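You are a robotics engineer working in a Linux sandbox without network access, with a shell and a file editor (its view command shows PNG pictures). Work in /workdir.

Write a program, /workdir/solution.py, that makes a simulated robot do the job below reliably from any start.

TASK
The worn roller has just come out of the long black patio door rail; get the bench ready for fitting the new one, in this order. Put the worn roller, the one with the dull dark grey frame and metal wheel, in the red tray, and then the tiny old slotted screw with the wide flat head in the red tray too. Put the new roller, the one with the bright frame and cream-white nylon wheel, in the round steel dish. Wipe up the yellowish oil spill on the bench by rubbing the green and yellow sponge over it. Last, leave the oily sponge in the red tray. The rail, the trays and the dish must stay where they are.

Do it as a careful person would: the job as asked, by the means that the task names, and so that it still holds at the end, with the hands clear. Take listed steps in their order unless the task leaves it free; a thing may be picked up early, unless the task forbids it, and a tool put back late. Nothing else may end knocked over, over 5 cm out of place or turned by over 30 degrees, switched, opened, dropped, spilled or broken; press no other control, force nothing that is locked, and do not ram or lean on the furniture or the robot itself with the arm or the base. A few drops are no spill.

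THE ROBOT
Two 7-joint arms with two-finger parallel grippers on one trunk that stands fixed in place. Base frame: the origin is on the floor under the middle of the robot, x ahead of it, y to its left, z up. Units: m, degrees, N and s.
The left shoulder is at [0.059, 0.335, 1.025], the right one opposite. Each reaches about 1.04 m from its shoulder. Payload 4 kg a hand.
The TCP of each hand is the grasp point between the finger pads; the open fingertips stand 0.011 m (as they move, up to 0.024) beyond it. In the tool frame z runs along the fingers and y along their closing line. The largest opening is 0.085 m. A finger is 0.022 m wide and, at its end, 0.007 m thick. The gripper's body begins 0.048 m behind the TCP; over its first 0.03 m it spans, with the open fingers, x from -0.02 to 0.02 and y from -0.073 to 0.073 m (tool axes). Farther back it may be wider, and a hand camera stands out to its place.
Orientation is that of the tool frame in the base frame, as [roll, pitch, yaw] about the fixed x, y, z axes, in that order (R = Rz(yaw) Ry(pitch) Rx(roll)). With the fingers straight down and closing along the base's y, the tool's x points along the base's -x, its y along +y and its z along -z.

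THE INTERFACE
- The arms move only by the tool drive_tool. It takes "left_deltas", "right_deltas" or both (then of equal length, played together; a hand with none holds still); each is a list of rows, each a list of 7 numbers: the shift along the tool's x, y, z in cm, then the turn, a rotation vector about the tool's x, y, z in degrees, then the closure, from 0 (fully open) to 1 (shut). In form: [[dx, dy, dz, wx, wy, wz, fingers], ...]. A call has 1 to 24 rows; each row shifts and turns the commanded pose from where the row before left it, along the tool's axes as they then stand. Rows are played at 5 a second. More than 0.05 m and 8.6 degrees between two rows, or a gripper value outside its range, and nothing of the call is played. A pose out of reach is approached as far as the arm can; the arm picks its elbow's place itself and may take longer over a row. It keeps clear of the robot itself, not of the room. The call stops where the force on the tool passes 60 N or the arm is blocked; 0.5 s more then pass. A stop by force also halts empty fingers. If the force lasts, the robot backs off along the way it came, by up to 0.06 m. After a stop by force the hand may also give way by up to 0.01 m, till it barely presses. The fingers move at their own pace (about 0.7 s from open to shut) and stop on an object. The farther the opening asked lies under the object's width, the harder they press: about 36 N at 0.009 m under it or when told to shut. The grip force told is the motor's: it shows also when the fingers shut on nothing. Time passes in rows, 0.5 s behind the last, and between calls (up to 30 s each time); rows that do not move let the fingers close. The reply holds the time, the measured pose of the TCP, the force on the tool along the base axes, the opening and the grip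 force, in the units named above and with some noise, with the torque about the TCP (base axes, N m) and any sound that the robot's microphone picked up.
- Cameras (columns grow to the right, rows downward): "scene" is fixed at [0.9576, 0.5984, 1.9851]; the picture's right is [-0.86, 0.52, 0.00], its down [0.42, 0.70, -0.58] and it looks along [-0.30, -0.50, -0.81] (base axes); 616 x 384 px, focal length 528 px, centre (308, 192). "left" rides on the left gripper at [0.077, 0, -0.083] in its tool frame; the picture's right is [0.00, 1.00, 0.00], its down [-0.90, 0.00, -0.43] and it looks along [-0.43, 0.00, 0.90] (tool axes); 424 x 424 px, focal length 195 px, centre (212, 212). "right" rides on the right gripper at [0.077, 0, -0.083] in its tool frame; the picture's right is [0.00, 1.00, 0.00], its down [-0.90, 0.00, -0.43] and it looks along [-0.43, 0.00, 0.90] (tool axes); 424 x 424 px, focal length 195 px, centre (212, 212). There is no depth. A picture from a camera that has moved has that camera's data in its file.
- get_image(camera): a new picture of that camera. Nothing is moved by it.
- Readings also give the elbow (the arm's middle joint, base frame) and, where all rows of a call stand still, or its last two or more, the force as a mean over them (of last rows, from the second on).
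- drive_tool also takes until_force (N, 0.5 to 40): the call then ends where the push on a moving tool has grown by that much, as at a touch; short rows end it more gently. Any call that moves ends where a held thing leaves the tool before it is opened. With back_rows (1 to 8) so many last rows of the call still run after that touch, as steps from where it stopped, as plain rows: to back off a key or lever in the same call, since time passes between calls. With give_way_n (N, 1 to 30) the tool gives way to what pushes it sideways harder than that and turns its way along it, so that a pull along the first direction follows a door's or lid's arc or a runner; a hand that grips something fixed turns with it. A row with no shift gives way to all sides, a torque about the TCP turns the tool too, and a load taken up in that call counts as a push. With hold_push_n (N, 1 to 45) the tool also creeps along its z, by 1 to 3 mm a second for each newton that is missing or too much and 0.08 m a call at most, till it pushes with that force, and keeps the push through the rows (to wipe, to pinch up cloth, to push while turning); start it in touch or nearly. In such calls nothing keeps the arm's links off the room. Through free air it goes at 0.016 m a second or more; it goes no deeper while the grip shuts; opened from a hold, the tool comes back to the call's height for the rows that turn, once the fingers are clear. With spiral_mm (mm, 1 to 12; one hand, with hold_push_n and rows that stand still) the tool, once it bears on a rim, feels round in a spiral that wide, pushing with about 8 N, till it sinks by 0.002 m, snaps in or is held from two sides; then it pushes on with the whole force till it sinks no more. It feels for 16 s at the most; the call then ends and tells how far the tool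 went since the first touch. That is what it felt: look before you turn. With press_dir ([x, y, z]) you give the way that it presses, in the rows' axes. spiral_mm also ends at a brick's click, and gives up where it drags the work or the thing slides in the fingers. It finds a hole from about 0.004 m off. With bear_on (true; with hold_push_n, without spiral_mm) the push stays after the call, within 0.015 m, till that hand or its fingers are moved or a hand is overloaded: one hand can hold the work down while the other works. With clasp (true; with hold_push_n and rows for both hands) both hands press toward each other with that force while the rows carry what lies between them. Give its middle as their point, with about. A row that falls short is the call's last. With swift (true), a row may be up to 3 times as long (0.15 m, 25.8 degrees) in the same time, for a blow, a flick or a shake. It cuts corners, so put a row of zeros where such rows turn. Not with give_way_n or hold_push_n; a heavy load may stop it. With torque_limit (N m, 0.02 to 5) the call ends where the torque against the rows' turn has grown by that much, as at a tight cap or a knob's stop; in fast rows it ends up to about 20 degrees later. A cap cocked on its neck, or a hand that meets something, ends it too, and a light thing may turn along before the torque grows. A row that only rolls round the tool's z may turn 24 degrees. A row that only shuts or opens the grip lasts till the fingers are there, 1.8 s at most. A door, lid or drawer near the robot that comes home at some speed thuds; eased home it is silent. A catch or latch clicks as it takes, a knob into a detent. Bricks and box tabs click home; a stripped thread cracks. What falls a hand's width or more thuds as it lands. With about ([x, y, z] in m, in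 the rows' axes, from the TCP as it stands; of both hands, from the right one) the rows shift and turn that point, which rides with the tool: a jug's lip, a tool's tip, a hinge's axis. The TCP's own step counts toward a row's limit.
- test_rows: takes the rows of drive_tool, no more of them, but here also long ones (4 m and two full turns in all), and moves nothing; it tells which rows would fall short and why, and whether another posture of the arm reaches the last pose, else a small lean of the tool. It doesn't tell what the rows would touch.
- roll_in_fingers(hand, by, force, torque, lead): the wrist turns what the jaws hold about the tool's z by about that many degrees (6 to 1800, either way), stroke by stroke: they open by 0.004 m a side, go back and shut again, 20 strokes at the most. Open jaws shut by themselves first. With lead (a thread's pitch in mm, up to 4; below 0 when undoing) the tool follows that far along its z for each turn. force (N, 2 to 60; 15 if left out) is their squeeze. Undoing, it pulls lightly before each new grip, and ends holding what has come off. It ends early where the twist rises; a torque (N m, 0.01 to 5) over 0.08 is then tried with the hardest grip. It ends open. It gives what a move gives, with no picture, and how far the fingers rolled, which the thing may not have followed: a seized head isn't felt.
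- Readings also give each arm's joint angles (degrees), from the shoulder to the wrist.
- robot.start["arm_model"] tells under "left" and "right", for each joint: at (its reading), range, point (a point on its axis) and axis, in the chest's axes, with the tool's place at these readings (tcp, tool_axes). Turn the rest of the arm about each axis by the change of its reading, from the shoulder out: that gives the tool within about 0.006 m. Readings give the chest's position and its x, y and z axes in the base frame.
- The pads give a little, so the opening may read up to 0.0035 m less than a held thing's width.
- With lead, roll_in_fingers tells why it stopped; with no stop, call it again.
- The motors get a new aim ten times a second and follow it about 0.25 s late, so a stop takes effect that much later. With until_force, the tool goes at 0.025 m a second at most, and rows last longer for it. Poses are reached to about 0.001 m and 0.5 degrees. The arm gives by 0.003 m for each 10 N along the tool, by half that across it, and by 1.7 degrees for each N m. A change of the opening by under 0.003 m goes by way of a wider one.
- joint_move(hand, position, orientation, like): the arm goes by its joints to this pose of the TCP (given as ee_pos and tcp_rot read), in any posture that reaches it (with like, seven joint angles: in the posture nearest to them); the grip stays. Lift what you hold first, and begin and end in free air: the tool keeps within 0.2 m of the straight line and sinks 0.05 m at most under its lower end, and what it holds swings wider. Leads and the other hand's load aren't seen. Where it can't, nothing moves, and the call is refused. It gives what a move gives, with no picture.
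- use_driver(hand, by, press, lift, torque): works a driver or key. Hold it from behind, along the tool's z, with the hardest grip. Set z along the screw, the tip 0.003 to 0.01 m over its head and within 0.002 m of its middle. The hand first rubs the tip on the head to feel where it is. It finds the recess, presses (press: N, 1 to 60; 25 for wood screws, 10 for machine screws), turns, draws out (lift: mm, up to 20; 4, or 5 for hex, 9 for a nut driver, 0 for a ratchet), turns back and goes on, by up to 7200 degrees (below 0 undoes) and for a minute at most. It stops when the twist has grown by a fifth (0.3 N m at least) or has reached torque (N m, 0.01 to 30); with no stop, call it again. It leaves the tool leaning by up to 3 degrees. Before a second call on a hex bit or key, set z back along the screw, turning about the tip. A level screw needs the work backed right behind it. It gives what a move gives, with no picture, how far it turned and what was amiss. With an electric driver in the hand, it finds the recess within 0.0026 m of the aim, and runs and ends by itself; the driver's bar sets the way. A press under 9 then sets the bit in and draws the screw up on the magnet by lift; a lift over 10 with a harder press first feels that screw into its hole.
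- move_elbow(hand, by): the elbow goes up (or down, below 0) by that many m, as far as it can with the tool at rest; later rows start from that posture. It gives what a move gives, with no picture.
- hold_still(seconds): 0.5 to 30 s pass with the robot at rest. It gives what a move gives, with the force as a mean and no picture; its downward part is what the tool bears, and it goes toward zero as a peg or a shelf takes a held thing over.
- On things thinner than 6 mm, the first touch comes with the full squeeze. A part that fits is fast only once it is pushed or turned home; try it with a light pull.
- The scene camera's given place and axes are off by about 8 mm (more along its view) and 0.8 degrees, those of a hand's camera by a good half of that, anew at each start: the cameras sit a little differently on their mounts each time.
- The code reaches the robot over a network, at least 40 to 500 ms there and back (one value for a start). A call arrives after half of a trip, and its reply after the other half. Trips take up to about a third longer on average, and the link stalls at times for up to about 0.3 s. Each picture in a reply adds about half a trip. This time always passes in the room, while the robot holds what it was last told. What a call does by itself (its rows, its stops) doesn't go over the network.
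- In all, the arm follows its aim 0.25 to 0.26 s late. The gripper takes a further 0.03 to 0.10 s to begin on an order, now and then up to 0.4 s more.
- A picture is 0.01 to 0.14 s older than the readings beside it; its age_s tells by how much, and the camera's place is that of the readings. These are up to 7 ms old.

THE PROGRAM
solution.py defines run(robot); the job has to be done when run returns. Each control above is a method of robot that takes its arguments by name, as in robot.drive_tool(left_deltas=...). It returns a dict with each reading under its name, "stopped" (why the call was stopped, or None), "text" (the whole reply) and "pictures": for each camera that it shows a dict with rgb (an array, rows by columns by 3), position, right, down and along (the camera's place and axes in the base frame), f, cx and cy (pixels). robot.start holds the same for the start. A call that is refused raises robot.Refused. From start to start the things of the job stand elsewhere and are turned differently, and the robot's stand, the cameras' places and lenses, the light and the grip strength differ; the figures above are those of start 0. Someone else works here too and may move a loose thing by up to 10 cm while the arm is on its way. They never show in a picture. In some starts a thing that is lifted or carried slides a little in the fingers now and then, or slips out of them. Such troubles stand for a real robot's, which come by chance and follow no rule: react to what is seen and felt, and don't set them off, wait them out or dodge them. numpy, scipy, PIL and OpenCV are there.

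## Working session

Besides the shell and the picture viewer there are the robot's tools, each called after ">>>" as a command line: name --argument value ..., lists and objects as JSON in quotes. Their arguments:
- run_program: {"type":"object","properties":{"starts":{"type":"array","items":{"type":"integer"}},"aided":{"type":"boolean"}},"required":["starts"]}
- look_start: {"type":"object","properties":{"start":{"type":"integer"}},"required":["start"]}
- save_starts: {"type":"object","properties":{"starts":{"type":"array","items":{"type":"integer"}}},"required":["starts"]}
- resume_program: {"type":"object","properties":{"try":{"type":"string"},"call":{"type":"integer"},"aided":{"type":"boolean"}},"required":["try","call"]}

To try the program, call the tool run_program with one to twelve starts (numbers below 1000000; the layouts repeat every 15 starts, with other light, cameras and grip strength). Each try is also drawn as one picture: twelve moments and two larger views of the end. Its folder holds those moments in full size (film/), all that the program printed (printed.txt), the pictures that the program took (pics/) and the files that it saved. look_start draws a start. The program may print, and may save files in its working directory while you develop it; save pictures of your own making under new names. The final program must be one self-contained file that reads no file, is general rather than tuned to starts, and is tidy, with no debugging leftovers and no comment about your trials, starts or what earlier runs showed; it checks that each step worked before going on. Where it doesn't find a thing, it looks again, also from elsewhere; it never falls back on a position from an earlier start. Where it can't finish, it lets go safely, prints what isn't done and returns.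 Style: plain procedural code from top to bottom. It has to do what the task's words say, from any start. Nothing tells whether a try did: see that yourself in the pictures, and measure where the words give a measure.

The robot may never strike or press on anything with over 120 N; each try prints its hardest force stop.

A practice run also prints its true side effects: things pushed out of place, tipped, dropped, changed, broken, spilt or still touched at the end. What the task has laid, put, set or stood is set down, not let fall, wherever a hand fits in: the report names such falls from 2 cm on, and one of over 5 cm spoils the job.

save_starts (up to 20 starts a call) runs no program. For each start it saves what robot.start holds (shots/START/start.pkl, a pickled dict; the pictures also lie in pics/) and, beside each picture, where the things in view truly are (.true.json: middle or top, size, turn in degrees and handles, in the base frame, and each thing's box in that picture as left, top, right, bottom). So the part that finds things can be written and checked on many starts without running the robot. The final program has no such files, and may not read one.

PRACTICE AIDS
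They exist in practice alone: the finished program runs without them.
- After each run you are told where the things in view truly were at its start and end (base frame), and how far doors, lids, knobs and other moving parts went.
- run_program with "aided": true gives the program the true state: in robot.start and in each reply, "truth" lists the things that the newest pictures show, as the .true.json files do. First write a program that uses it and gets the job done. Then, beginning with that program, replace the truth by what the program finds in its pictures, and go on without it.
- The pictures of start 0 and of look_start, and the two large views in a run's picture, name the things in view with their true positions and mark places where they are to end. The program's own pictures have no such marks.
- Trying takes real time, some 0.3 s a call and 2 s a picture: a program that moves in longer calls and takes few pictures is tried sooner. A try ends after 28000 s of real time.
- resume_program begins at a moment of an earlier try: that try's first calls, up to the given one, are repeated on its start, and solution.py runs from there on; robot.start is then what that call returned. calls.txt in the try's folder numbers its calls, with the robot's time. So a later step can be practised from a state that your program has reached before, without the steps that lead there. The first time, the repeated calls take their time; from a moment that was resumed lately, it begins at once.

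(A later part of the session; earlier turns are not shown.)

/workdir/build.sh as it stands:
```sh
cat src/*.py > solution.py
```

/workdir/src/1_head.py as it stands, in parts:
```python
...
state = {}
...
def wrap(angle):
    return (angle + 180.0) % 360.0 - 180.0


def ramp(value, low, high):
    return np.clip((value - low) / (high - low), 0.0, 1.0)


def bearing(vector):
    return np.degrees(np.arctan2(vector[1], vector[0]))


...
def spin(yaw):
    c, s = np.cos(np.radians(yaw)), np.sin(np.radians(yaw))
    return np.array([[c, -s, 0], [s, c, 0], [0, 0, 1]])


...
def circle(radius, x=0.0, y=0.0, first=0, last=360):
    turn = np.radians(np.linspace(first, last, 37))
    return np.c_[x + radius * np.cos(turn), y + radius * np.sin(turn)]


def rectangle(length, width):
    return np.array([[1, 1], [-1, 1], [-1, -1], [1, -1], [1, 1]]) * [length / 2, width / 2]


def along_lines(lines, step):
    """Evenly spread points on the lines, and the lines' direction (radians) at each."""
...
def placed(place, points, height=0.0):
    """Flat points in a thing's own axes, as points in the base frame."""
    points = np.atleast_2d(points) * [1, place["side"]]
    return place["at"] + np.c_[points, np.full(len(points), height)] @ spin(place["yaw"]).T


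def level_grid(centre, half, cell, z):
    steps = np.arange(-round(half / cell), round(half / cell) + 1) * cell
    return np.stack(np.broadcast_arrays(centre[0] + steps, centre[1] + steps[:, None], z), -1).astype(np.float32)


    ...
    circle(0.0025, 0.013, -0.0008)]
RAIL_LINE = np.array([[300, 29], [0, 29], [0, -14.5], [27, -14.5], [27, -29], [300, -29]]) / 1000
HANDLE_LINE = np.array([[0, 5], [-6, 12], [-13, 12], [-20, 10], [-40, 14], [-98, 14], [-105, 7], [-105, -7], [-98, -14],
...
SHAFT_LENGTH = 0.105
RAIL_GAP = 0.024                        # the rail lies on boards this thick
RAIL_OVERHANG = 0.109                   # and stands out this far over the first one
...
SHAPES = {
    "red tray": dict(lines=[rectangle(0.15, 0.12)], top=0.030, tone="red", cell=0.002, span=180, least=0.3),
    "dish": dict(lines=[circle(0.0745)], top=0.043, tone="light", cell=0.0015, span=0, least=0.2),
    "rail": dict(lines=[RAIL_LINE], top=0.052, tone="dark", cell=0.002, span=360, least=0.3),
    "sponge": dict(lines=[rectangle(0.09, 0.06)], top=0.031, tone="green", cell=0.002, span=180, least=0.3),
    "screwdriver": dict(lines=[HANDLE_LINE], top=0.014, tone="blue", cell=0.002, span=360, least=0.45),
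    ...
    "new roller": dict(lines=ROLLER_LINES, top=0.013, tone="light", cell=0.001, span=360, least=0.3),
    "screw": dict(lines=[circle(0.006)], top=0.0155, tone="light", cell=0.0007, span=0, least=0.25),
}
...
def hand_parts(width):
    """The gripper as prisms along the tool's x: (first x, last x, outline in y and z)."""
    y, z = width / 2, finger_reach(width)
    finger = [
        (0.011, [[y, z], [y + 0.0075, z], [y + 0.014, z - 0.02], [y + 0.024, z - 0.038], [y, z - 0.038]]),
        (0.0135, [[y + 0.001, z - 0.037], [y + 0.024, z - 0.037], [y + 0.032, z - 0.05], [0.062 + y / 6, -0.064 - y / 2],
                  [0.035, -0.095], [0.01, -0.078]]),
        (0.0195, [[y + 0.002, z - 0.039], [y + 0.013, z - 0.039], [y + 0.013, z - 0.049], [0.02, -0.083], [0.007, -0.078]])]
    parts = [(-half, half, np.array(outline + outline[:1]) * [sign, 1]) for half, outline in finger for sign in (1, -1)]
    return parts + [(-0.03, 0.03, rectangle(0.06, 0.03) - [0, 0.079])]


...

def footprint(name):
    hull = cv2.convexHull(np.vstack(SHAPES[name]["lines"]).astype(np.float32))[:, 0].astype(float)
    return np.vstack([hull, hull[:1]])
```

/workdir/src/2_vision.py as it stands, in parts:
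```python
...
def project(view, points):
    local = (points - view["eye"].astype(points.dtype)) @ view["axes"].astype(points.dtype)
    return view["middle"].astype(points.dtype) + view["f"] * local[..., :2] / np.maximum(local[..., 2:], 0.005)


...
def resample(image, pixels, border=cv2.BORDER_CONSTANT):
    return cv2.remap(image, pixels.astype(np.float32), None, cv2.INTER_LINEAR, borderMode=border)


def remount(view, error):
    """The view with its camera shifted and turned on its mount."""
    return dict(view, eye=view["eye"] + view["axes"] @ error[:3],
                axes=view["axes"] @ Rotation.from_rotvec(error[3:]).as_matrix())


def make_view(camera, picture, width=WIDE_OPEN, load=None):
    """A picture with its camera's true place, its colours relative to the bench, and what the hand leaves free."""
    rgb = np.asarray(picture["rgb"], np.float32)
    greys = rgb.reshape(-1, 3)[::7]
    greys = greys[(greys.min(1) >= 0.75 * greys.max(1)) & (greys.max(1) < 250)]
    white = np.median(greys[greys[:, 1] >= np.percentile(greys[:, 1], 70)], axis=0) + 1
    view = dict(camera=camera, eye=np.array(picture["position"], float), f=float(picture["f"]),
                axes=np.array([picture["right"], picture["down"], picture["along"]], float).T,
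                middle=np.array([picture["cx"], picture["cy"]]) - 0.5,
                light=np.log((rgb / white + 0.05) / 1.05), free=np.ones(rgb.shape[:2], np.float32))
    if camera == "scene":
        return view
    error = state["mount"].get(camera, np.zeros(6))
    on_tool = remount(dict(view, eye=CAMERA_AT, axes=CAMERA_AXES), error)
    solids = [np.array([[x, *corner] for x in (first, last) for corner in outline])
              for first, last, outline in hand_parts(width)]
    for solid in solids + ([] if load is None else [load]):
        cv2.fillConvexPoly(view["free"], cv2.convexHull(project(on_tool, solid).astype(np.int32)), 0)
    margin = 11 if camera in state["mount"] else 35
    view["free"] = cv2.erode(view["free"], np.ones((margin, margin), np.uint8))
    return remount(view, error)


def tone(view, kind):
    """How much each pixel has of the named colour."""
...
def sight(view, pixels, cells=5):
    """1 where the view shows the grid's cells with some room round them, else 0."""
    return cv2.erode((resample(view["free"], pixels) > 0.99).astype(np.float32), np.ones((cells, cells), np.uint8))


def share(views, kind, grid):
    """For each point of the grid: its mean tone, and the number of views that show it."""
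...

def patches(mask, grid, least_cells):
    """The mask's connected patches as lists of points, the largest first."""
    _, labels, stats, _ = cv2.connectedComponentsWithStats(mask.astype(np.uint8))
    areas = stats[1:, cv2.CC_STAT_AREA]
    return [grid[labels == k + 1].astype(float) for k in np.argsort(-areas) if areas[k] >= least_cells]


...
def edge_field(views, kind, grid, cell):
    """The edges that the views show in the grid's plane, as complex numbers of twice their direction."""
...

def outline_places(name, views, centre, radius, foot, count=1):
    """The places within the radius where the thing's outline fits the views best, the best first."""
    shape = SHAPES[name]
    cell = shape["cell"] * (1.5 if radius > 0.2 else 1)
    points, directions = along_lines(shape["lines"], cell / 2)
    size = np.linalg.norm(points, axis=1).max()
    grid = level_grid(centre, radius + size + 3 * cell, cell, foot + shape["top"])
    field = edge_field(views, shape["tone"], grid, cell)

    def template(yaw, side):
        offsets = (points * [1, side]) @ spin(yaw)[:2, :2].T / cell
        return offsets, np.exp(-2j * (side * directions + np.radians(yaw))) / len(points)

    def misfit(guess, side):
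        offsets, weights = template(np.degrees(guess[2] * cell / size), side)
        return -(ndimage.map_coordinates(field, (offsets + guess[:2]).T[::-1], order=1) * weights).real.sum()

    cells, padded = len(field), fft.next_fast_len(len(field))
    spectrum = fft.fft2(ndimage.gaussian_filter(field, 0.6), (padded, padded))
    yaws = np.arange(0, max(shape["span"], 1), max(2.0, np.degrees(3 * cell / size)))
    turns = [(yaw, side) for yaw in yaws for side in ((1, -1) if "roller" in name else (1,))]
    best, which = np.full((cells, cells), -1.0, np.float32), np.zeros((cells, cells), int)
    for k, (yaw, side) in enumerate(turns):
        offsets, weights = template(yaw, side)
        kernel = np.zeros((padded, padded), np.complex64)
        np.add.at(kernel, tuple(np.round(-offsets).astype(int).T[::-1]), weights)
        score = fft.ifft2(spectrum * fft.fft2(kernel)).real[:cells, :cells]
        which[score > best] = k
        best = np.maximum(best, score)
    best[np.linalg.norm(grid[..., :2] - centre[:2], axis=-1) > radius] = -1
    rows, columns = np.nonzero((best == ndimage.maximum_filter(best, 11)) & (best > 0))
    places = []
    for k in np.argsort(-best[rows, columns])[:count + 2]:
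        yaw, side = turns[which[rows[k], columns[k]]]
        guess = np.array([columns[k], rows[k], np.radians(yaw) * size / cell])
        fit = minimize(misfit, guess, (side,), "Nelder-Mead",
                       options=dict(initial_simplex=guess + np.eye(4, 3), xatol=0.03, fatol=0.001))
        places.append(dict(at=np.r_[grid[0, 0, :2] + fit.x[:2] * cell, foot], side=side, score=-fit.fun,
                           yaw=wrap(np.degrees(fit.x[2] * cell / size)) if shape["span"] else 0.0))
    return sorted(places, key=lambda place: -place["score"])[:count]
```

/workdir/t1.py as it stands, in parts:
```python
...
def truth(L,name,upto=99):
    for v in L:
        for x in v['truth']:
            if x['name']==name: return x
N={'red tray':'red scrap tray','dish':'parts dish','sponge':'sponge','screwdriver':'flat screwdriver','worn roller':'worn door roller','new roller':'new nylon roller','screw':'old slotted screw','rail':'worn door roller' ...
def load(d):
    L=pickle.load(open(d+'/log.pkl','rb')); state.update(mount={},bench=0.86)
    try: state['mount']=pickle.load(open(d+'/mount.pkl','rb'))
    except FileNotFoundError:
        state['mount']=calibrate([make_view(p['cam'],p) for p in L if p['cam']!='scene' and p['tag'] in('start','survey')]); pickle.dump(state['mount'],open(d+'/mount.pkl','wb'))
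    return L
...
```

View /workdir/v/o1.png

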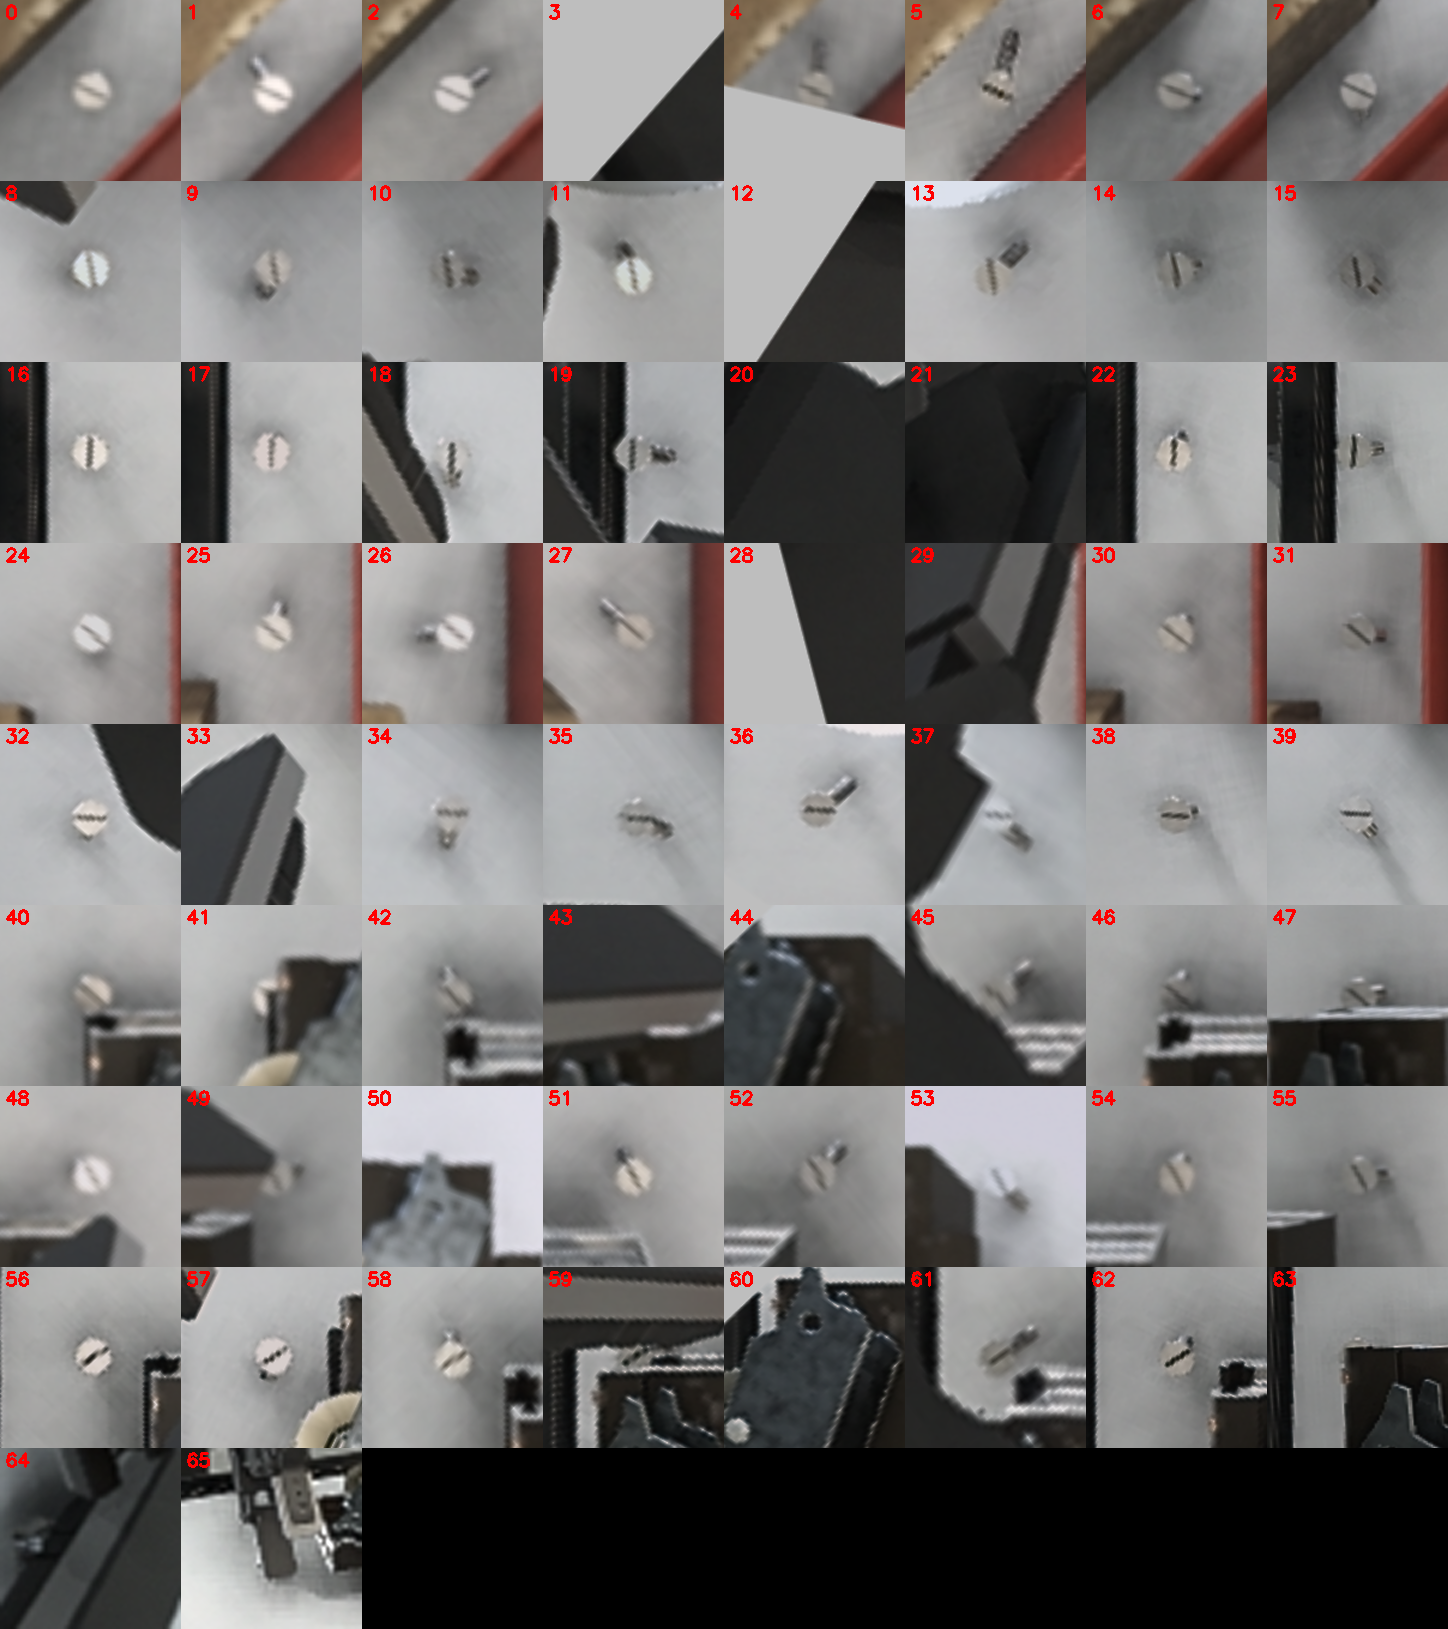

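```bash
cd /workdir && python - <<'E'
import re
s=open('src/1_head.py').read()
s=s.replace('''    return parts + [(-0.03, 0.03, rectangle(0.06, 0.03) - [0, 0.079])]''','''    return parts + [(-0.032, 0.032, rectangle(0.066, 0.03) - [0, 0.078])]''')
s=s[:s.index('def footprint')]+'''def footprint(name):
    hull = cv2.convexHull(np.vstack(SHAPES[name]["lines"]).astype(np.float32))[:, 0].astype(float)
    return np.vstack([hull, hull[:1]])


def prisms(name):
    """The thing as upright convex prisms: (outline, bottom, top)."""
    top = SHAPES[name]["top"]
    if name == "rail":
        return [(rectangle(0.8, 0.0435) + [0.4, 0.0073], RAIL_GAP, top),
                (rectangle(0.773, 0.058) + [0.4135, 0], RAIL_GAP, top)]
    if name == "screwdriver":
        return [(footprint(name), 0, 2 * top), (rectangle(SHAFT_LENGTH, 0.008) + [SHAFT_LENGTH / 2, 0], 0.01, 0.017)]
    return [(footprint(name), 0, top)]


def skins(name, place, step=0.005):
    """Points round the bottom and the top of each of the thing's prisms."""
    clouds = []
    for outline, bottom, top in prisms(name):
        ring = np.vstack([outline, along_lines([outline], step)[0]])
        clouds.append(np.vstack([placed(place, ring, bottom), placed(place, ring, top)]))
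    return clouds


def local(place, points):
    """Points of the base frame in a thing's own axes."""
    return (points - place["at"]) @ spin(place["yaw"])


'''
open('src/1_head.py','w').write(s)
s=open('src/2_vision.py').read()
s=s.replace('''    solids = [np.array([[x, *corner] for x in (first, last) for corner in outline])
              for first, last, outline in hand_parts(width)]
    for solid in solids + ([] if load is None else [load]):
        cv2.fillConvexPoly(view["free"], cv2.convexHull(project(on_tool, solid).astype(np.int32)), 0)
    margin = 11 if camera in state["mount"] else 35
    view["free"] = cv2.erode(view["free"], np.ones((margin, margin), np.uint8))
    return remount(view, error)
''','''    solids = [np.array([[x, *corner] for x in (first, last) for corner in outline])
              for first, last, outline in hand_parts(width)]
    free = blanked(on_tool, solids + ([] if load is None else [load]), 11 if camera in state["mount"] else 35)["free"]
    return remount(dict(view, free=free), error)
''')
s=s.replace('''def make_view(''','''def blanked(view, solids, margin):
    """The view without the pixels that these convex solids cover."""
    free = np.ones_like(view["free"])
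    for solid in solids:
        ahead = solid[(solid - view["eye"]) @ view["axes"][:, 2] > 0.005]
        if len(ahead) > 2:
            cv2.fillConvexPoly(free, cv2.convexHull(project(view, ahead).round().astype(np.int32)), 0)
    return dict(view, free=view["free"] * cv2.erode(free, np.ones((margin, margin), np.uint8)))


def without_things(views, *kept):
    """The views without the pixels of the known things, save those named."""
    solids = [skin for name, place in state["places"].items() if name not in kept for skin in skins(name, place, 0.02)]
    return [blanked(view, solids, 7) for view in views]


def make_view(''')
s=s.replace("    local = (points - view","    seen = (points - view").replace("view[\"f\"] * local[..., :2] / np.maximum(local[..., 2:], 0.005)","view[\"f\"] * seen[..., :2] / np.maximum(seen[..., 2:], 0.005)")
s=s[:s.index('def outline_places')]+'''def outline_places(name, views, centre, radius, foot, count=1):
    """The places within the radius where the thing's outline and colour fit the views best, the best first."""
    shape = SHAPES[name]
    cell = shape["cell"] * (1.5 if radius > 0.2 else 1)
    points, directions = along_lines(shape["lines"], cell / 2)
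    size = np.linalg.norm(points, axis=1).max()
    grid = level_grid(centre, radius + size + 3 * cell, cell, foot + shape["top"])
    field = edge_field(views, shape["tone"], grid, cell)
    if shape["tone"] != "light":
        body = (share(views, shape["tone"], grid)[0] > 0.5).astype(np.uint8)
        body = cv2.morphologyEx(body, cv2.MORPH_OPEN, disc(np.ptp(points[:, 1]) / 3.5 / cell))
        field *= cv2.dilate(body, disc(0.02 / cell))

    def template(yaw, side):
        offsets = (points * [1, side]) @ spin(yaw)[:2, :2].T / cell
        return offsets, np.exp(-2j * (side * directions + np.radians(yaw))) / len(points)

    def misfit(guess, side):
        offsets, weights = template(np.degrees(guess[2] * cell / size), side)
        return -(ndimage.map_coordinates(field, (offsets + guess[:2]).T[::-1], order=1) * weights).real.sum()

    cells, padded = len(field), fft.next_fast_len(len(field))
    spectrum = fft.fft2(ndimage.gaussian_filter(field, 0.6), (padded, padded))
    yaws = np.arange(0, max(shape["span"], 1), max(2.0, np.degrees(3 * cell / size)))
    turns = [(yaw, side) for yaw in yaws for side in ((1, -1) if "roller" in name else (1,))]
    best, which = np.full((cells, cells), -1.0, np.float32), np.zeros((cells, cells), int)
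    for k, (yaw, side) in enumerate(turns):
        offsets, weights = template(yaw, side)
        kernel = np.zeros((padded, padded), np.complex64)
        np.add.at(kernel, tuple(np.round(-offsets).astype(int).T[::-1]), weights)
        score = fft.ifft2(spectrum * fft.fft2(kernel)).real[:cells, :cells]
        which[score > best] = k
        best = np.maximum(best, score)
    places = []
    for row, column in peaks(best, grid, centre, radius)[:count + 2]:
        yaw, side = turns[which[row, column]]
        guess = np.array([column, row, np.radians(yaw) * size / cell])
        fit = minimize(misfit, guess, (side,), "Nelder-Mead",
                       options=dict(initial_simplex=guess + np.eye(4, 3), xatol=0.03, fatol=0.001))
        places.append(dict(at=np.r_[grid[0, 0, :2] + fit.x[:2] * cell, foot], side=side, score=-fit.fun,
                           yaw=wrap(np.degrees(fit.x[2] * cell / size)) if shape["span"] else 0.0))
    return sorted(places, key=lambda place: -place["score"])[:count]


def specks(views, centre, radius, height):
    """Small marks with plain ground all round them, as (strength, point), the strongest first."""
    grid = level_grid(centre, radius + 0.025, 0.001, height)
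    inner, ring = disc(8).astype(np.float32), (disc(22) - np.pad(disc(14), 8)).astype(np.float32)
    total = weights = 0
    for view in views:
        pixels = project(view, grid)
        other = cv2.morphologyEx((resample(tone(view, "other"), pixels) > 0.5).astype(np.uint8), cv2.MORPH_OPEN, disc(4))
        plain = sight(view, pixels) * (1 - cv2.dilate(other, disc(4)))
        grey = resample(view["light"].mean(2), pixels)
        ground = cv2.GaussianBlur(grey * plain, (0, 0), 3) / (cv2.GaussianBlur(plain, (0, 0), 3) + 1e-4)
        detail = np.minimum(abs(cv2.GaussianBlur(grey, (0, 0), 0.7) - ground), 0.15) * plain
        inside, around = (cv2.filter2D(detail, -1, k) / (cv2.filter2D(plain, -1, k) + 1) for k in (inner, ring))
        weight = (ramp(cv2.filter2D(plain, -1, inner) / inner.sum(), 0.4, 0.9)
                  / np.linalg.norm(grid - view["eye"].astype(np.float32), axis=-1) ** 3)
        total, weights = total + weight * (inside - 1.5 * around), weights + weight
    strength = total / (weights + 15)
    return [(strength[peak], grid[peak].astype(float)) for peak in peaks(strength, grid, centre, radius)[:4]]


'''
s=s.replace('''def patches(''','''def disc(radius):
    return cv2.getStructuringElement(cv2.MORPH_ELLIPSE, (2 * int(radius) + 1,) * 2)


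def peaks(score, grid, centre, radius):
    """The cells within the radius where the score peaks, the highest first."""
    near = np.linalg.norm(grid[..., :2] - centre[:2], axis=-1) <= radius
    rows, columns = np.nonzero(near & (score == ndimage.maximum_filter(score * near, 11)) & (score > 1e-4))
    return [(rows[k], columns[k]) for k in np.argsort(-score[rows, columns])]


def patches(''')
open('src/2_vision.py','w').write(s)
s=open('src/1_head.py').read()
s=s.replace('''"screw": dict(lines=[circle(0.006)], top=0.0155, tone="light", cell=0.0007, span=0,''','''"screw": dict(lines=SCREW_LINES, top=0.0155, tone="light", cell=0.0007, span=180,''')
s=s.replace('RAIL_LINE = ','SCREW_LINES = [circle(0.006), rectangle(0.011, 0.0022)]\nRAIL_LINE = ')
open('src/1_head.py','w').write(s)
E
sh build.sh; cat > t2.py <<'E'
from t1 import *
def centre_of(L):
    t=truth(L,'red scrap tray'); a=np.radians(t['yaw']+90); u=np.array([np.cos(a),np.sin(a),0]); v=np.array([-u[1],u[0],0])
    return np.array(t['centre'])-0.05*u-0.22*v
def cols(V,place):
    out=[]
    for pts,h in((circle(0.006,-0.004,0.004),0.013),(circle(0.012,-0.0208,-0.0096,170,300),0.010)):
        P=placed(place,pts,h)[None].astype(np.float32); r=[]
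        for v in V:
            px=project(v,P)
            if sight(v,px,1).min()>0: l=np.median(resample(v['light'],px)[0],0); r.append([l[1],l[0]-l[1],l[2]-l[1]])
        r=np.array(r); out.append((np.percentile(r[:,0],[0,50,100]).round(2).tolist(),np.median(r[:,2]).round(2).item()))
    return out
if __name__=='__main__':
  for d in sorted(glob.glob('runs/008*'))+['runs/003_start13']:
    L=load(d); print(d); state['places']=Q={}
    V=[make_view(p['cam'],p) for p in L if p['tag']=='survey']; c=centre_of(L)
    for n in ['red tray','dish','rail','sponge','screwdriver','worn roller','new roller']:
        t=truth(L,N[n]); t0=time.time()
        if n=='worn roller': P=outline_places(n,V,placed(Q['rail'],[0.06,0])[0],0.07,0.912,2)
        else: P=outline_places(n,without_things(V) if 'new' in n else V,c,0.42,0.86,2)
        Q[n]=P[0]
        if t is None: continue
        tc=np.array(t['centre']); yaw=t.get('yaw',0)
        if n=='rail': yaw+=160; tc=tc+spin(yaw)@[-0.0335,-0.011,0]
        if 'r' in n[-1] or n=='rail': print('  ',n,(P[0]['at']-tc)[:2]*1000,round(wrap(P[0]['yaw']-yaw),1),[round(float(p['score']),2) for p in P],round(time.time()-t0,1),cols(V,P[0]) if 'roller' in n else '')
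    t=truth(L,N['screw']); tc=np.array(t['centre']) if t else c
    f=lambda S:' '.join(f"{s*1000:.0f}@{np.round((p-tc)[:2]*1000).astype(int)}" for s,p in S)
    t0=time.time(); print('   screw',f(specks(without_things(V),c,0.42,0.871)),round(time.time()-t0,1))
    for v in [make_view(p['cam'],p) for p in L if p['tag']==N['screw']]:
        S=specks(without_things([v]),tc,0.11,0.871); P=outline_places('screw',without_things([v]),S[0][1],0.008,0.86)
        print('      close',f(S[:2]),[((p['at']-tc)[:2]*1000,round(float(p['score']),2)) for p in P])
    pickle.dump(Q,open(d+'/places.pkl','wb'))
E
python t2.py
```

```text
runs/008_start1
   rail [-89.9   2.2] -0.2 [0.33, 0.28] 1.0 
   screwdriver [ 0.5 -0.1] 0.3 [0.62, 0.5] 0.3 
   worn roller [-68.6  -0.8] -20.3 [0.25, 0.23] 0.2 [([-0.53, -0.28, -0.02], -0.12999999523162842), ([-0.65, -0.63, -0.61], -0.20999999344348907)]
   new roller [-0.3  1.1] -1.3 [0.32, 0.22] 1.2 [([-0.53, -0.26, -0.11], 0.0), ([0.08, 0.1, 0.11], -0.09000000357627869)]
   screw 63@[  13 -285] 61@[  68 -340] 56@[1 1] 55@[  -3 -194] 1.8
      close 55@[-2  1] 17@[ -11 -107] [(array([-0.2, -0. ]), 0.53)]
      close 70@[-1 -1] 19@[ -13 -101] [(array([0.3, 0. ]), 0.58)]
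runs/008_start10
   rail [  2.1 390.4] 179.4 [0.38, 0.38] 0.9 
   screwdriver [-1.4  0.6] -0.4 [0.68, 0.53] 0.3 
   worn roller [-50.6 270.1] -20.3 [0.21, 0.19] 0.2 [([-0.06, -0.06, -0.06], -0.009999999776482582), ([-0.3, -0.3, -0.3], -0.019999999552965164)]
   new roller [ 0.2 -0.6] 1.2 [0.4, 0.26] 1.3 [([-0.43, -0.23, 0.1], -0.0), ([0.11, 0.13, 0.14], -0.10000000149011612)]
   screw 45@[-127  129] 44@[ -28 -236] 41@[ 508 -100] 40@[-126   85] 1.9
      close 2@[22 -1] 2@[ 26 -34] [(array([19.1, -5.8]), 0.07)]
      close 4@[ 27 -28] 3@[22 -3] [(array([ 30.2, -24.7]), 0.07)]
runs/008_start14
   rail [-1.  81.4] 0.0 [0.39, 0.34] 1.1 
   screwdriver [-0.9  0.7] -0.3 [0.71, 0.54] 0.3 
   worn roller [-50.6  99.6] 160.0 [0.2, 0.19] 0.2 [([-0.52, -0.5, -0.49], -0.27000001072883606), ([-1.04, -0.66, -0.65], -0.029999999329447746)]
   new roller [-0.   0.1] -0.8 [0.38, 0.27] 1.2 [([-0.55, -0.23, -0.03], -0.009999999776482582), ([0.08, 0.13, 0.14], -0.07999999821186066)]
   screw 66@[39 73] 62@[0 0] 54@[  42 -366] 53@[-58 -14] 1.7
      close 59@[44 77] 54@[0 0] [(array([42. , 83.7]), 0.25)]
      close 64@[-2  0] 46@[67 77] [(array([-1.2, -0.2]), 0.34)]
runs/008_start2
   rail [-1.  68.6] -0.0 [0.36, 0.34] 0.8 
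   screwdriver [-0.7 -1.8] 0.6 [0.7, 0.54] 0.2 
   worn roller [-37.4 105.4] 160.0 [0.17, 0.16] 0.2 [([-0.68, -0.64, -0.5], -0.25999999046325684), ([-0.58, -0.48, -0.44], -0.18000000715255737)]
   new roller [ 0.7 -0.1] 0.4 [0.38, 0.26] 1.0 [([-0.49, -0.16, 0.15], -0.0), ([0.1, 0.11, 0.13], -0.07999999821186066)]
   screw 56@[1 0] 47@[-205   53] 44@[ 402 -386] 44@[-136  -77] 1.9
      close 54@[1 0] 14@[-82 -17] [(array([-0.4,  0.3]), 0.35)]
      close 44@[1 0] 16@[-7 47] [(array([0.1, 0.1]), 0.31)]
runs/008_start4
   rail [ -1.  380.4] -180.0 [0.38, 0.37] 0.8 
   screwdriver [-1.3  0. ] 0.2 [0.67, 0.53] 0.2 
   worn roller [-51.6 257.7] -20.0 [0.22, 0.21] 0.2 [([-0.05, -0.05, -0.05], -0.019999999552965164), ([-0.33, -0.33, -0.33], -0.029999999329447746)]
   new roller [-1.   0.5] 1.6 [0.33, 0.28] 1.0 [([-0.53, -0.43, -0.33], 0.009999999776482582), ([0.11, 0.11, 0.11], -0.10000000149011612)]
   screw 55@[-49 165] 39@[540 -72] 39@[-112   83] 35@[-95 -98] 1.8
      close 31@[-46  41] 27@[-46  59] [(array([-52.6,  40.7]), 0.2)]
      close 74@[-44  74] 2@[ 90 -41] [(array([-49.6,  69.5]), 0.23)]
runs/008_start6
   rail [ -1.  380.5] -180.0 [0.33, 0.32] 0.9 
   screwdriver [-1.   0.5] -0.1 [0.69, 0.54] 0.3 
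   worn roller [ 64.4 307.7] -20.0 [0.23, 0.18] 0.2 [([-1.06, -1.06, -1.06], -0.019999999552965164), ([-0.1, -0.1, -0.1], -0.019999999552965164)]
   new roller [-1.1  0.6] 0.4 [0.39, 0.26] 1.1 [([-0.5, -0.26, -0.09], -0.009999999776482582), ([0.09, 0.11, 0.15], -0.10000000149011612)]
   screw 41@[ 541 -297] 35@[-122 -387] 33@[-99 -87] 29@[-59  31] 1.8
      close 38@[-28  73] 17@[-93 -45] [(array([-24.5,  80.4]), 0.23)]
      close 6@[57 39] 5@[56 69] [(array([55.9, 38.4]), 0.08)]
runs/008_start7
   rail [-1.  68.5] 0.0 [0.34, 0.32] 1.0 
   screwdriver [-0.8  0.2] -0.1 [0.71, 0.56] 0.3 
   worn roller [-38.4 112.6] 160.0 [0.19, 0.19] 0.2 [([-0.65, -0.56, -0.47], -0.25999999046325684), ([-0.63, -0.34, -0.33], -0.2199999988079071)]
   new roller [0.  0.1] -1.1 [0.35, 0.26] 1.1 [([-0.34, -0.29, 0.08], 0.0), ([0.04, 0.09, 0.12], -0.07999999821186066)]
   screw 53@[1 0] 47@[-37  20] 45@[ 499 -289] 39@[ -36 -418] 1.7
      close 78@[-47  23] 47@[-16  23] [(array([-45.3,  24. ]), 0.26)]
      close 52@[2 0] 45@[-58  15] [(array([1. , 0.8]), 0.31)]
runs/008_start9
   rail [ -1.  407.5] -180.0 [0.34, 0.34] 1.0 
   screwdriver [-0.9 -0.2] 0.3 [0.68, 0.53] 0.3 
   worn roller [-50.6 279.5] -20.0 [0.23, 0.2] 0.2 [([-0.02, -0.02, -0.02], -0.009999999776482582), ([-0.31, -0.31, -0.31], -0.009999999776482582)]
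   new roller [-0.6  0. ] -1.1 [0.45, 0.26] 1.2 [([-0.53, -0.31, -0.1], -0.009999999776482582), ([0.13, 0.13, 0.13], -0.07999999821186066)]
   screw 80@[3 0] 60@[-31  27] 56@[ -31 -285] 51@[  25 -434] 1.8
      close 78@[-30 -80] 69@[ -29 -104] [(array([-28.9, -83.4]), 0.25)]
      close 4@[79 20] 3@[78 67] [(array([78.1, 21.7]), 0.06)]
runs/003_start13
   rail [ -6.  220.7] 0.0 [0.32, 0.31] 0.8 
   screwdriver [-0.6  0.7] -0.6 [0.66, 0.52] 0.3 
   worn roller [-49.6 232.5] 159.9 [0.3, 0.27] 0.2 [([-0.03, -0.03, -0.03], -0.0), ([-0.7, -0.7, -0.7], -0.10000000149011612)]
   new roller [ 0.4 -0.4] 0.3 [0.47, 0.26] 1.2 [([-0.47, 0.01, 0.06], -0.0), ([0.07, 0.07, 0.1], -0.03999999910593033)]
   screw 67@[-228  199] 67@[-242  307] 62@[-227   43] 52@[ 362 -200] 2.0
```

```bash
cd /workdir && python - <<'E'
s=open('src/1_head.py').read()
s=s.replace("[[300, 29], [0, 29], [0, -14.5], [27, -14.5], [27, -29], [300, -29]]","[[160, 29], [0, 29], [0, -14.5], [27, -14.5], [27, -29], [160, -29]]")
open('src/1_head.py','w').write(s)
s=open('src/2_vision.py').read()
s=s.replace('''        other = cv2.morphologyEx((resample(tone(view, "other"), pixels) > 0.5).astype(np.uint8), cv2.MORPH_OPEN, disc(4))
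        plain = sight(view, pixels) * (1 - cv2.dilate(other, disc(4)))
''','''        other = (resample(tone(view, "other"), pixels) > 0.5).astype(np.uint8)
        _, labels, stats, _ = cv2.connectedComponentsWithStats(other)
        other[stats[labels, cv2.CC_STAT_AREA] < 180] = 0
        plain = sight(view, pixels) * (1 - cv2.dilate(other, disc(4))) * on_bench(grid)
''')
s=s.replace('''def specks(''','''def find_rail(views):
    """The rail's end; also notes where the bench's dark front edge runs beside it."""
    for rough in outline_places("rail", views, state["centre"], SEARCH_RADIUS, state["bench"]):
        rough["yaw"] = wrap(rough["yaw"] + 180 * (local(rough, state["centre"])[0] > 0.08))
        line = placed(rough, np.c_[np.arange(-0.5, 0.15, 0.001), np.full(650, -0.008)], 0.045)
        end = line[np.argmin(np.cumsum(share(views, "dark", line[None])[0] - 0.4))]
        for rail in outline_places("rail", views, end, 0.02, state["bench"]):
            if rail["score"] > SHAPES["rail"]["least"] and abs(wrap(rail["yaw"] - rough["yaw"])) < 10:
                offsets = np.arange(0.05, 0.3, 0.002)
                lines = np.array([placed(rail, np.c_[np.linspace(-0.35, -0.05, 30), np.full(30, y)]) for y in offsets])
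                dark = share(views, "dark", lines)[0].mean(1) > 0.6
                return dict(rail, edge=offsets[dark.argmax() if dark.any() else -1])
    return None


def on_bench(points):
    rail = state["places"]["rail"]
    return local(rail, points)[..., 1] < rail["edge"] - 0.004


def specks(''')
open('src/2_vision.py','w').write(s)
s=open('src/1_head.py').read()
s=s.replace("UP = np","SEARCH_RADIUS = 0.45\nUP = np")
open('src/1_head.py','w').write(s)
s=open('t2.py').read()
s=s.replace("        else: P=outline","        elif n=='rail': state['centre']=c; P=[find_rail(V)]; print(P[0]['edge'])\n        else: P=outline")
open('t2.py','w').write(s)
E
sh build.sh; sed -i 's/least=0.3),\n//' solution.py; python - <<'E'
s=open('/workdir/src/1_head.py').read()
s=s.replace('tone="dark", cell=0.002, span=360, least=0.3','tone="dark", cell=0.002, span=360, least=0.15')
open('/workdir/src/1_head.py','w').write(s)
E
sh build.sh; python t2.py | cut -c1-200
```

```text
runs/008_start1
0.09400000000000004
   rail [-195.9  110.2] 0.1 [0.35] 0.6 
   screwdriver [ 0.5 -0.1] 0.3 [0.62, 0.5] 0.2 
   worn roller [-195.   125.2] 160.7 [0.2, 0.19] 0.2 [([-0.63, -0.33, -0.02], -0.019999999552965164), ([-0.66, -0.64, -0.62], -0.10999999940395355)]
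   new roller [-0.3  1.1] -1.3 [0.32, 0.22] 1.1 [([-0.53, -0.26, -0.11], 0.0), ([0.08, 0.1, 0.11], -0.09000000357627869)]
   screw 60@[  -9 -190] 56@[1 1] 47@[ 312 -507] 31@[401 101] 2.0
      close 55@[-2 -1] 17@[ -11 -107] [(array([-0.2,  0. ]), 0.53)]
      close 71@[-1 -1] 19@[-13 -99] [(array([0.3, 0. ]), 0.58)]
runs/008_start10
0.08000000000000003
   rail [ 0.2 25.8] 0.0 [0.26] 0.6 
   screwdriver [-1.4  0.6] -0.4 [0.68, 0.53] 0.2 
   worn roller [ 0.1 -0.6] -0.3 [0.36, 0.19] 0.2 [([-1.17, -0.82, -0.37], 0.0), ([-1.19, -0.47, -0.16], -0.1899999976158142)]
   new roller [ 0.2 -0.6] 1.2 [0.4, 0.26] 1.1 [([-0.43, -0.23, 0.1], -0.0), ([0.11, 0.13, 0.14], -0.10000000149011612)]
   screw 64@[0 0] 62@[-27 214] 49@[ -28 -232] 40@[ 509 -101] 2.0
      close 56@[-1 -2] 8@[-17 -33] [(array([-0.4, -0.4]), 0.39)]
      close 50@[ 1 -1] 11@[-22 -29] [(array([-0.3, -0.1]), 0.4)]
runs/008_start14
0.08000000000000003
   rail [-0.   1.4] -0.0 [0.22] 0.6 
   screwdriver [-0.9  0.7] -0.3 [0.71, 0.54] 0.2 
   worn roller [-0.6 -0.3] -0.6 [0.36, 0.2] 0.2 [([-1.16, -0.85, -0.34], -0.0), ([-1.06, -0.41, -0.16], -0.1899999976158142)]
   new roller [-0.   0.1] -0.8 [0.38, 0.27] 1.1 [([-0.55, -0.23, -0.03], -0.009999999776482582), ([0.08, 0.13, 0.14], -0.07999999821186066)]
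   screw 65@[0 0] 54@[  42 -366] 41@[ 577 -236] 31@[487  63] 1.9
      close 55@[0 0] 9@[46 64] [(array([-1. ,  0.9]), 0.36)]
      close 63@[-2  0] 12@[64 66] [(array([-1.2, -0.2]), 0.34)]
runs/008_start2
0.07800000000000003
   rail [-0.   1.9] -0.0 [0.21] 0.6 
   screwdriver [-0.7 -1.8] 0.6 [0.7, 0.54] 0.2 
   worn roller [ 0.1 -0.6] -0.3 [0.29, 0.21] 0.2 [([-1.57, -1.16, -0.37], -0.009999999776482582), ([-1.12, -0.71, -0.13], -0.18000000715255737)]
   new roller [ 0.7 -0.1] 0.4 [0.38, 0.26] 1.1 [([-0.49, -0.16, 0.15], -0.0), ([0.1, 0.11, 0.13], -0.07999999821186066)]
   screw 56@[1 0] 44@[ 402 -386] 43@[-134 -516] 29@[312 -83] 1.8
      close 54@[1 0] 15@[-81 -17] [(array([-0.4,  0.3]), 0.35)]
      close 44@[1 0] 15@[-39  18] [(array([0.1, 0.1]), 0.31)]
runs/008_start4
0.07400000000000002
   rail [-2.6 22.9] -1.0 [0.19] 0.7 
   screwdriver [-1.3  0. ] 0.2 [0.67, 0.53] 0.3 
   worn roller [-1.  -0.4] -0.8 [0.32, 0.17] 0.2 [([-1.21, -0.91, -0.41], -0.009999999776482582), ([-1.06, -0.55, -0.18], -0.20000000298023224)]
   new roller [-1.   0.5] 1.6 [0.33, 0.28] 1.2 [([-0.53, -0.43, -0.33], 0.009999999776482582), ([0.11, 0.11, 0.11], -0.10000000149011612)]
   screw 64@[   7 -202] 59@[1 2] 42@[ -3 241] 41@[540 -73] 1.9
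      close 38@[0 2] 6@[ 23 -32] [(array([-0.8,  0.3]), 0.36)]
      close 53@[0 1] 15@[ 22 -27] [(array([-0.7, -0.1]), 0.29)]
runs/008_start6Traceback (most recent call last):
  File "/workdir/t2.py", line 21, in <module>
    elif n=='rail': state['centre']=c; P=[find_rail(V)]; print(P[0]['edge'])
                                                               ~~~~^^^^^^^^
TypeError: 'NoneType' object is not subscriptable
```

```bash
cd /workdir && python - <<'E'
s=open('src/1_head.py').read()
s=s.replace("RAIL_LINE = np.array([[160, 29], [0, 29], [0, -14.5], [27, -14.5], [27, -29], [160, -29]]) / 1000\n","")
s=s.replace('''    "rail": dict(lines=[RAIL_LINE], top=0.052, tone="dark", cell=0.002, span=360, least=0.15),\n''','')
s=s.replace('''    top = SHAPES[name]["top"]
    if name == "rail":
        return [(rectangle(0.8, 0.0435) + [0.4, 0.0073], RAIL_GAP, top),
                (rectangle(0.773, 0.058) + [0.4135, 0], RAIL_GAP, top)]
''','''    if name == "rail":
        return [(rectangle(0.8, 0.0435) + [0.4, 0.0073], RAIL_GAP, RAIL_TOP),
                (rectangle(0.773, RAIL_WIDTH) + [0.4135, 0], RAIL_GAP, RAIL_TOP)]
    top = SHAPES[name]["top"]
''')
s=s.replace("RAIL_GAP = 0.024 ","RAIL_WIDTH, RAIL_TOP = 0.058, 0.052\nRAIL_GAP = 0.024 ")
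open('src/1_head.py','w').write(s)
s=open('src/2_vision.py').read()
a=s.index('def find_rail'); b=s.index('def on_bench')
s=s[:a]+'''def find_rail(views):
    """The rail's free end, and how far beside the rail the bench's dark front edge runs."""
    gains = [(tone(view, "dark") - 0.25) * view["free"] for view in views]

    def as_place(guess):
        return dict(at=np.r_[guess[:2] / 1000, state["bench"]], yaw=guess[2] / 5, side=1)

    def misfit(guess):
        solids = skins("rail", as_place(guess), 0.05)
        return -sum((gain * (1 - blanked(view, solids, 1)["free"])).sum() for gain, view in zip(gains, views))

    grid = level_grid(state["centre"], 0.6, 0.003, state["bench"] + RAIL_TOP - 0.012)
    dark, count = share(views, "dark", grid)
    for patch in patches(cv2.morphologyEx(((dark > 0.85) & (count > 1)).astype(np.uint8), cv2.MORPH_OPEN, disc(6)), grid, 600):
        middle = patch[:, :2].mean(0)
        along, across = np.linalg.svd(patch[:, :2] - middle, full_matrices=False)[2]
        along = along * np.sign(along @ (middle - state["centre"][:2]))
        if abs(np.ptp(patch[:, :2] @ across) - RAIL_WIDTH) > 0.02:
            continue
        end = middle + along * (((patch[:, :2] - middle) @ along).min() - 0.04)
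        guess = np.r_[end * 1000, bearing(along) * 5]
        rail = as_place(minimize(misfit, guess, method="Nelder-Mead",
                                 options=dict(initial_simplex=guess + 8 * np.eye(4, 3), xatol=0.3, fatol=5)).x)
        offsets = np.arange(0.05, 0.3, 0.002)
        lines = np.array([placed(rail, np.c_[np.linspace(-0.35, -0.05, 30), np.full(30, y)]) for y in offsets])
        trim = share(views, "dark", lines)[0].mean(1) > 0.6
        return dict(rail, edge=offsets[trim.argmax() if trim.any() else -1])
    return None


'''+s[b:]
open('src/2_vision.py','w').write(s)
E
sh build.sh; sed -i "s/round(float(p\['score'\]),2) for p in P\],round/round(float(p.get('score',0)),2) for p in P],round/" t2.py; python t2.py | cut -c1-130 | grep -v -e driver -e 'new rol'
```

```text
runs/008_start1
0.08000000000000003
   rail [-1.6  3.7] -0.2 [0.0] 0.2 
   worn roller [0.3 1.1] -0.7 [0.32, 0.25] 0.2 [([-1.31, -0.98, -0.35], 0.0), ([-1.19, -0.72, -0.1], -0.1899999976158142)]
   screw 56@[1 1] 47@[ 312 -507] 31@[401 101] 27@[319 119] 1.8
      close 55@[-2 -1] 16@[ -11 -107] [(array([-0.2,  0. ]), 0.53)]
      close 71@[-1 -1] 19@[ -13 -101] [(array([0.3, 0. ]), 0.58)]
runs/008_start10
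0.08200000000000003
   rail [1.  2.1] 0.1 [0.0] 0.3 
   worn roller [ 0.1 -0.5] -0.4 [0.36, 0.18] 0.2 [([-1.17, -0.82, -0.37], 0.0), ([-1.19, -0.48, -0.16], -0.18000000715255737)]
   screw 64@[0 0] 49@[ -28 -232] 40@[ 509 -101] 35@[417 197] 1.9
      close 56@[-1 -2] 8@[-17 -33] [(array([-0.4, -0.4]), 0.39)]
      close 50@[ 1 -1] 11@[-22 -29] [(array([-0.3, -0.1]), 0.4)]
runs/008_start14
0.08000000000000003
   rail [0.1 2.6] -0.2 [0.0] 0.2 
   worn roller [-0.6 -0.3] -0.6 [0.36, 0.21] 0.2 [([-1.16, -0.85, -0.34], -0.0), ([-1.06, -0.41, -0.16], -0.18000000715255737)]
   screw 65@[0 0] 54@[  42 -366] 41@[ 577 -236] 31@[487  63] 2.0
      close 55@[0 0] 9@[46 64] [(array([-1. ,  0.9]), 0.36)]
      close 63@[-2  0] 12@[64 67] [(array([-1.2, -0.2]), 0.34)]
runs/008_start2
0.08000000000000003
   rail [1.4 2.3] -0.3 [0.0] 0.2 
   worn roller [ 0.2 -0.7] -0.2 [0.28, 0.2] 0.2 [([-1.57, -1.16, -0.38], -0.009999999776482582), ([-1.12, -0.71, -0.14], -0.180000
   screw 56@[1 0] 44@[ 402 -386] 43@[-134 -516] 29@[312 -83] 1.9
      close 54@[1 0] 15@[-81 -17] [(array([-0.4,  0.3]), 0.35)]
      close 44@[1 0] 15@[-39  18] [(array([0.1, 0.1]), 0.31)]
runs/008_start4
0.08000000000000003
   rail [0.1 1.9] -0.1 [0.0] 0.2 
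   worn roller [-0.9 -0.4] -0.6 [0.32, 0.18] 0.2 [([-1.21, -0.91, -0.41], -0.009999999776482582), ([-1.06, -0.55, -0.18], -0.20000
   screw 64@[   7 -202] 59@[1 2] 41@[540 -73] 30@[466 152] 1.9
      close 38@[0 2] 6@[ 23 -32] [(array([-0.8,  0.3]), 0.36)]
      close 53@[0 1] 15@[ 22 -27] [(array([-0.7, -0.1]), 0.29)]
runs/008_start6
0.07800000000000003
   rail [0.3 2.8] -0.4 [0.0] 0.2 
   worn roller [-0.2  0.3] -0.6 [0.32, 0.19] 0.2 [([-1.29, -0.97, -0.45], -0.009999999776482582), ([-1.21, -0.74, -0.2], -0.189999
   screw 57@[   5 -426] 42@[ 1 -1] 41@[ 541 -297] 28@[   1 -459] 2.1
      close 44@[2 1] 6@[34  2] [(array([ 3.1, -6.4]), 0.22)]
      close 55@[1 0] 16@[43 25] [(array([ 4.9, -4.3]), 0.2)]
runs/008_start7
0.07800000000000003
   rail [0.5 2.9] -0.2 [0.0] 0.2 
   worn roller [ 0.2 -0.2] -0.5 [0.3, 0.21] 0.2 [([-1.57, -1.01, -0.27], 0.0), ([-1.17, -0.65, 0.02], -0.17000000178813934)]
   screw 58@[-1  1] 45@[ 499 -289] 39@[ -36 -418] 27@[410  14] 1.8
      close 54@[-1 -1] 11@[ 90 -63] [(array([-0.1,  0.2]), 0.46)]
      close 53@[2 0] 17@[14 74] [(array([1. , 0.8]), 0.31)]
runs/008_start9
0.07800000000000003
   rail [0.2 2. ] -0.2 [0.0] 0.3 
   worn roller [ 0.2 -0.7] -0.8 [0.35, 0.21] 0.2 [([-1.24, -1.04, -0.41], -0.009999999776482582), ([-1.24, -0.83, -0.16], -0.18999
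   screw 75@[2 0] 49@[ 560 -303] 44@[  25 -435] 31@[562 -70] 1.9
      close 76@[3 2] 8@[47 -5] [(array([0.1, 0.3]), 0.29)]
      close 9@[64 16] 4@[49 -7] [(array([67.9, 18.2]), 0.13)]
runs/003_start13
0.08000000000000003
   rail [0.3 0.7] -0.2 [0.0] 0.3 
   worn roller [ 0.3 -1.4] -0.2 [0.4, 0.21] 0.2 [([-1.23, -0.95, -0.65], 0.009999999776482582), ([-1.29, -0.86, -0.36], -0.1700000
   screw 52@[ 362 -200] 39@[272  96] 33@[323  88] 31@[374  69] 2.4
```

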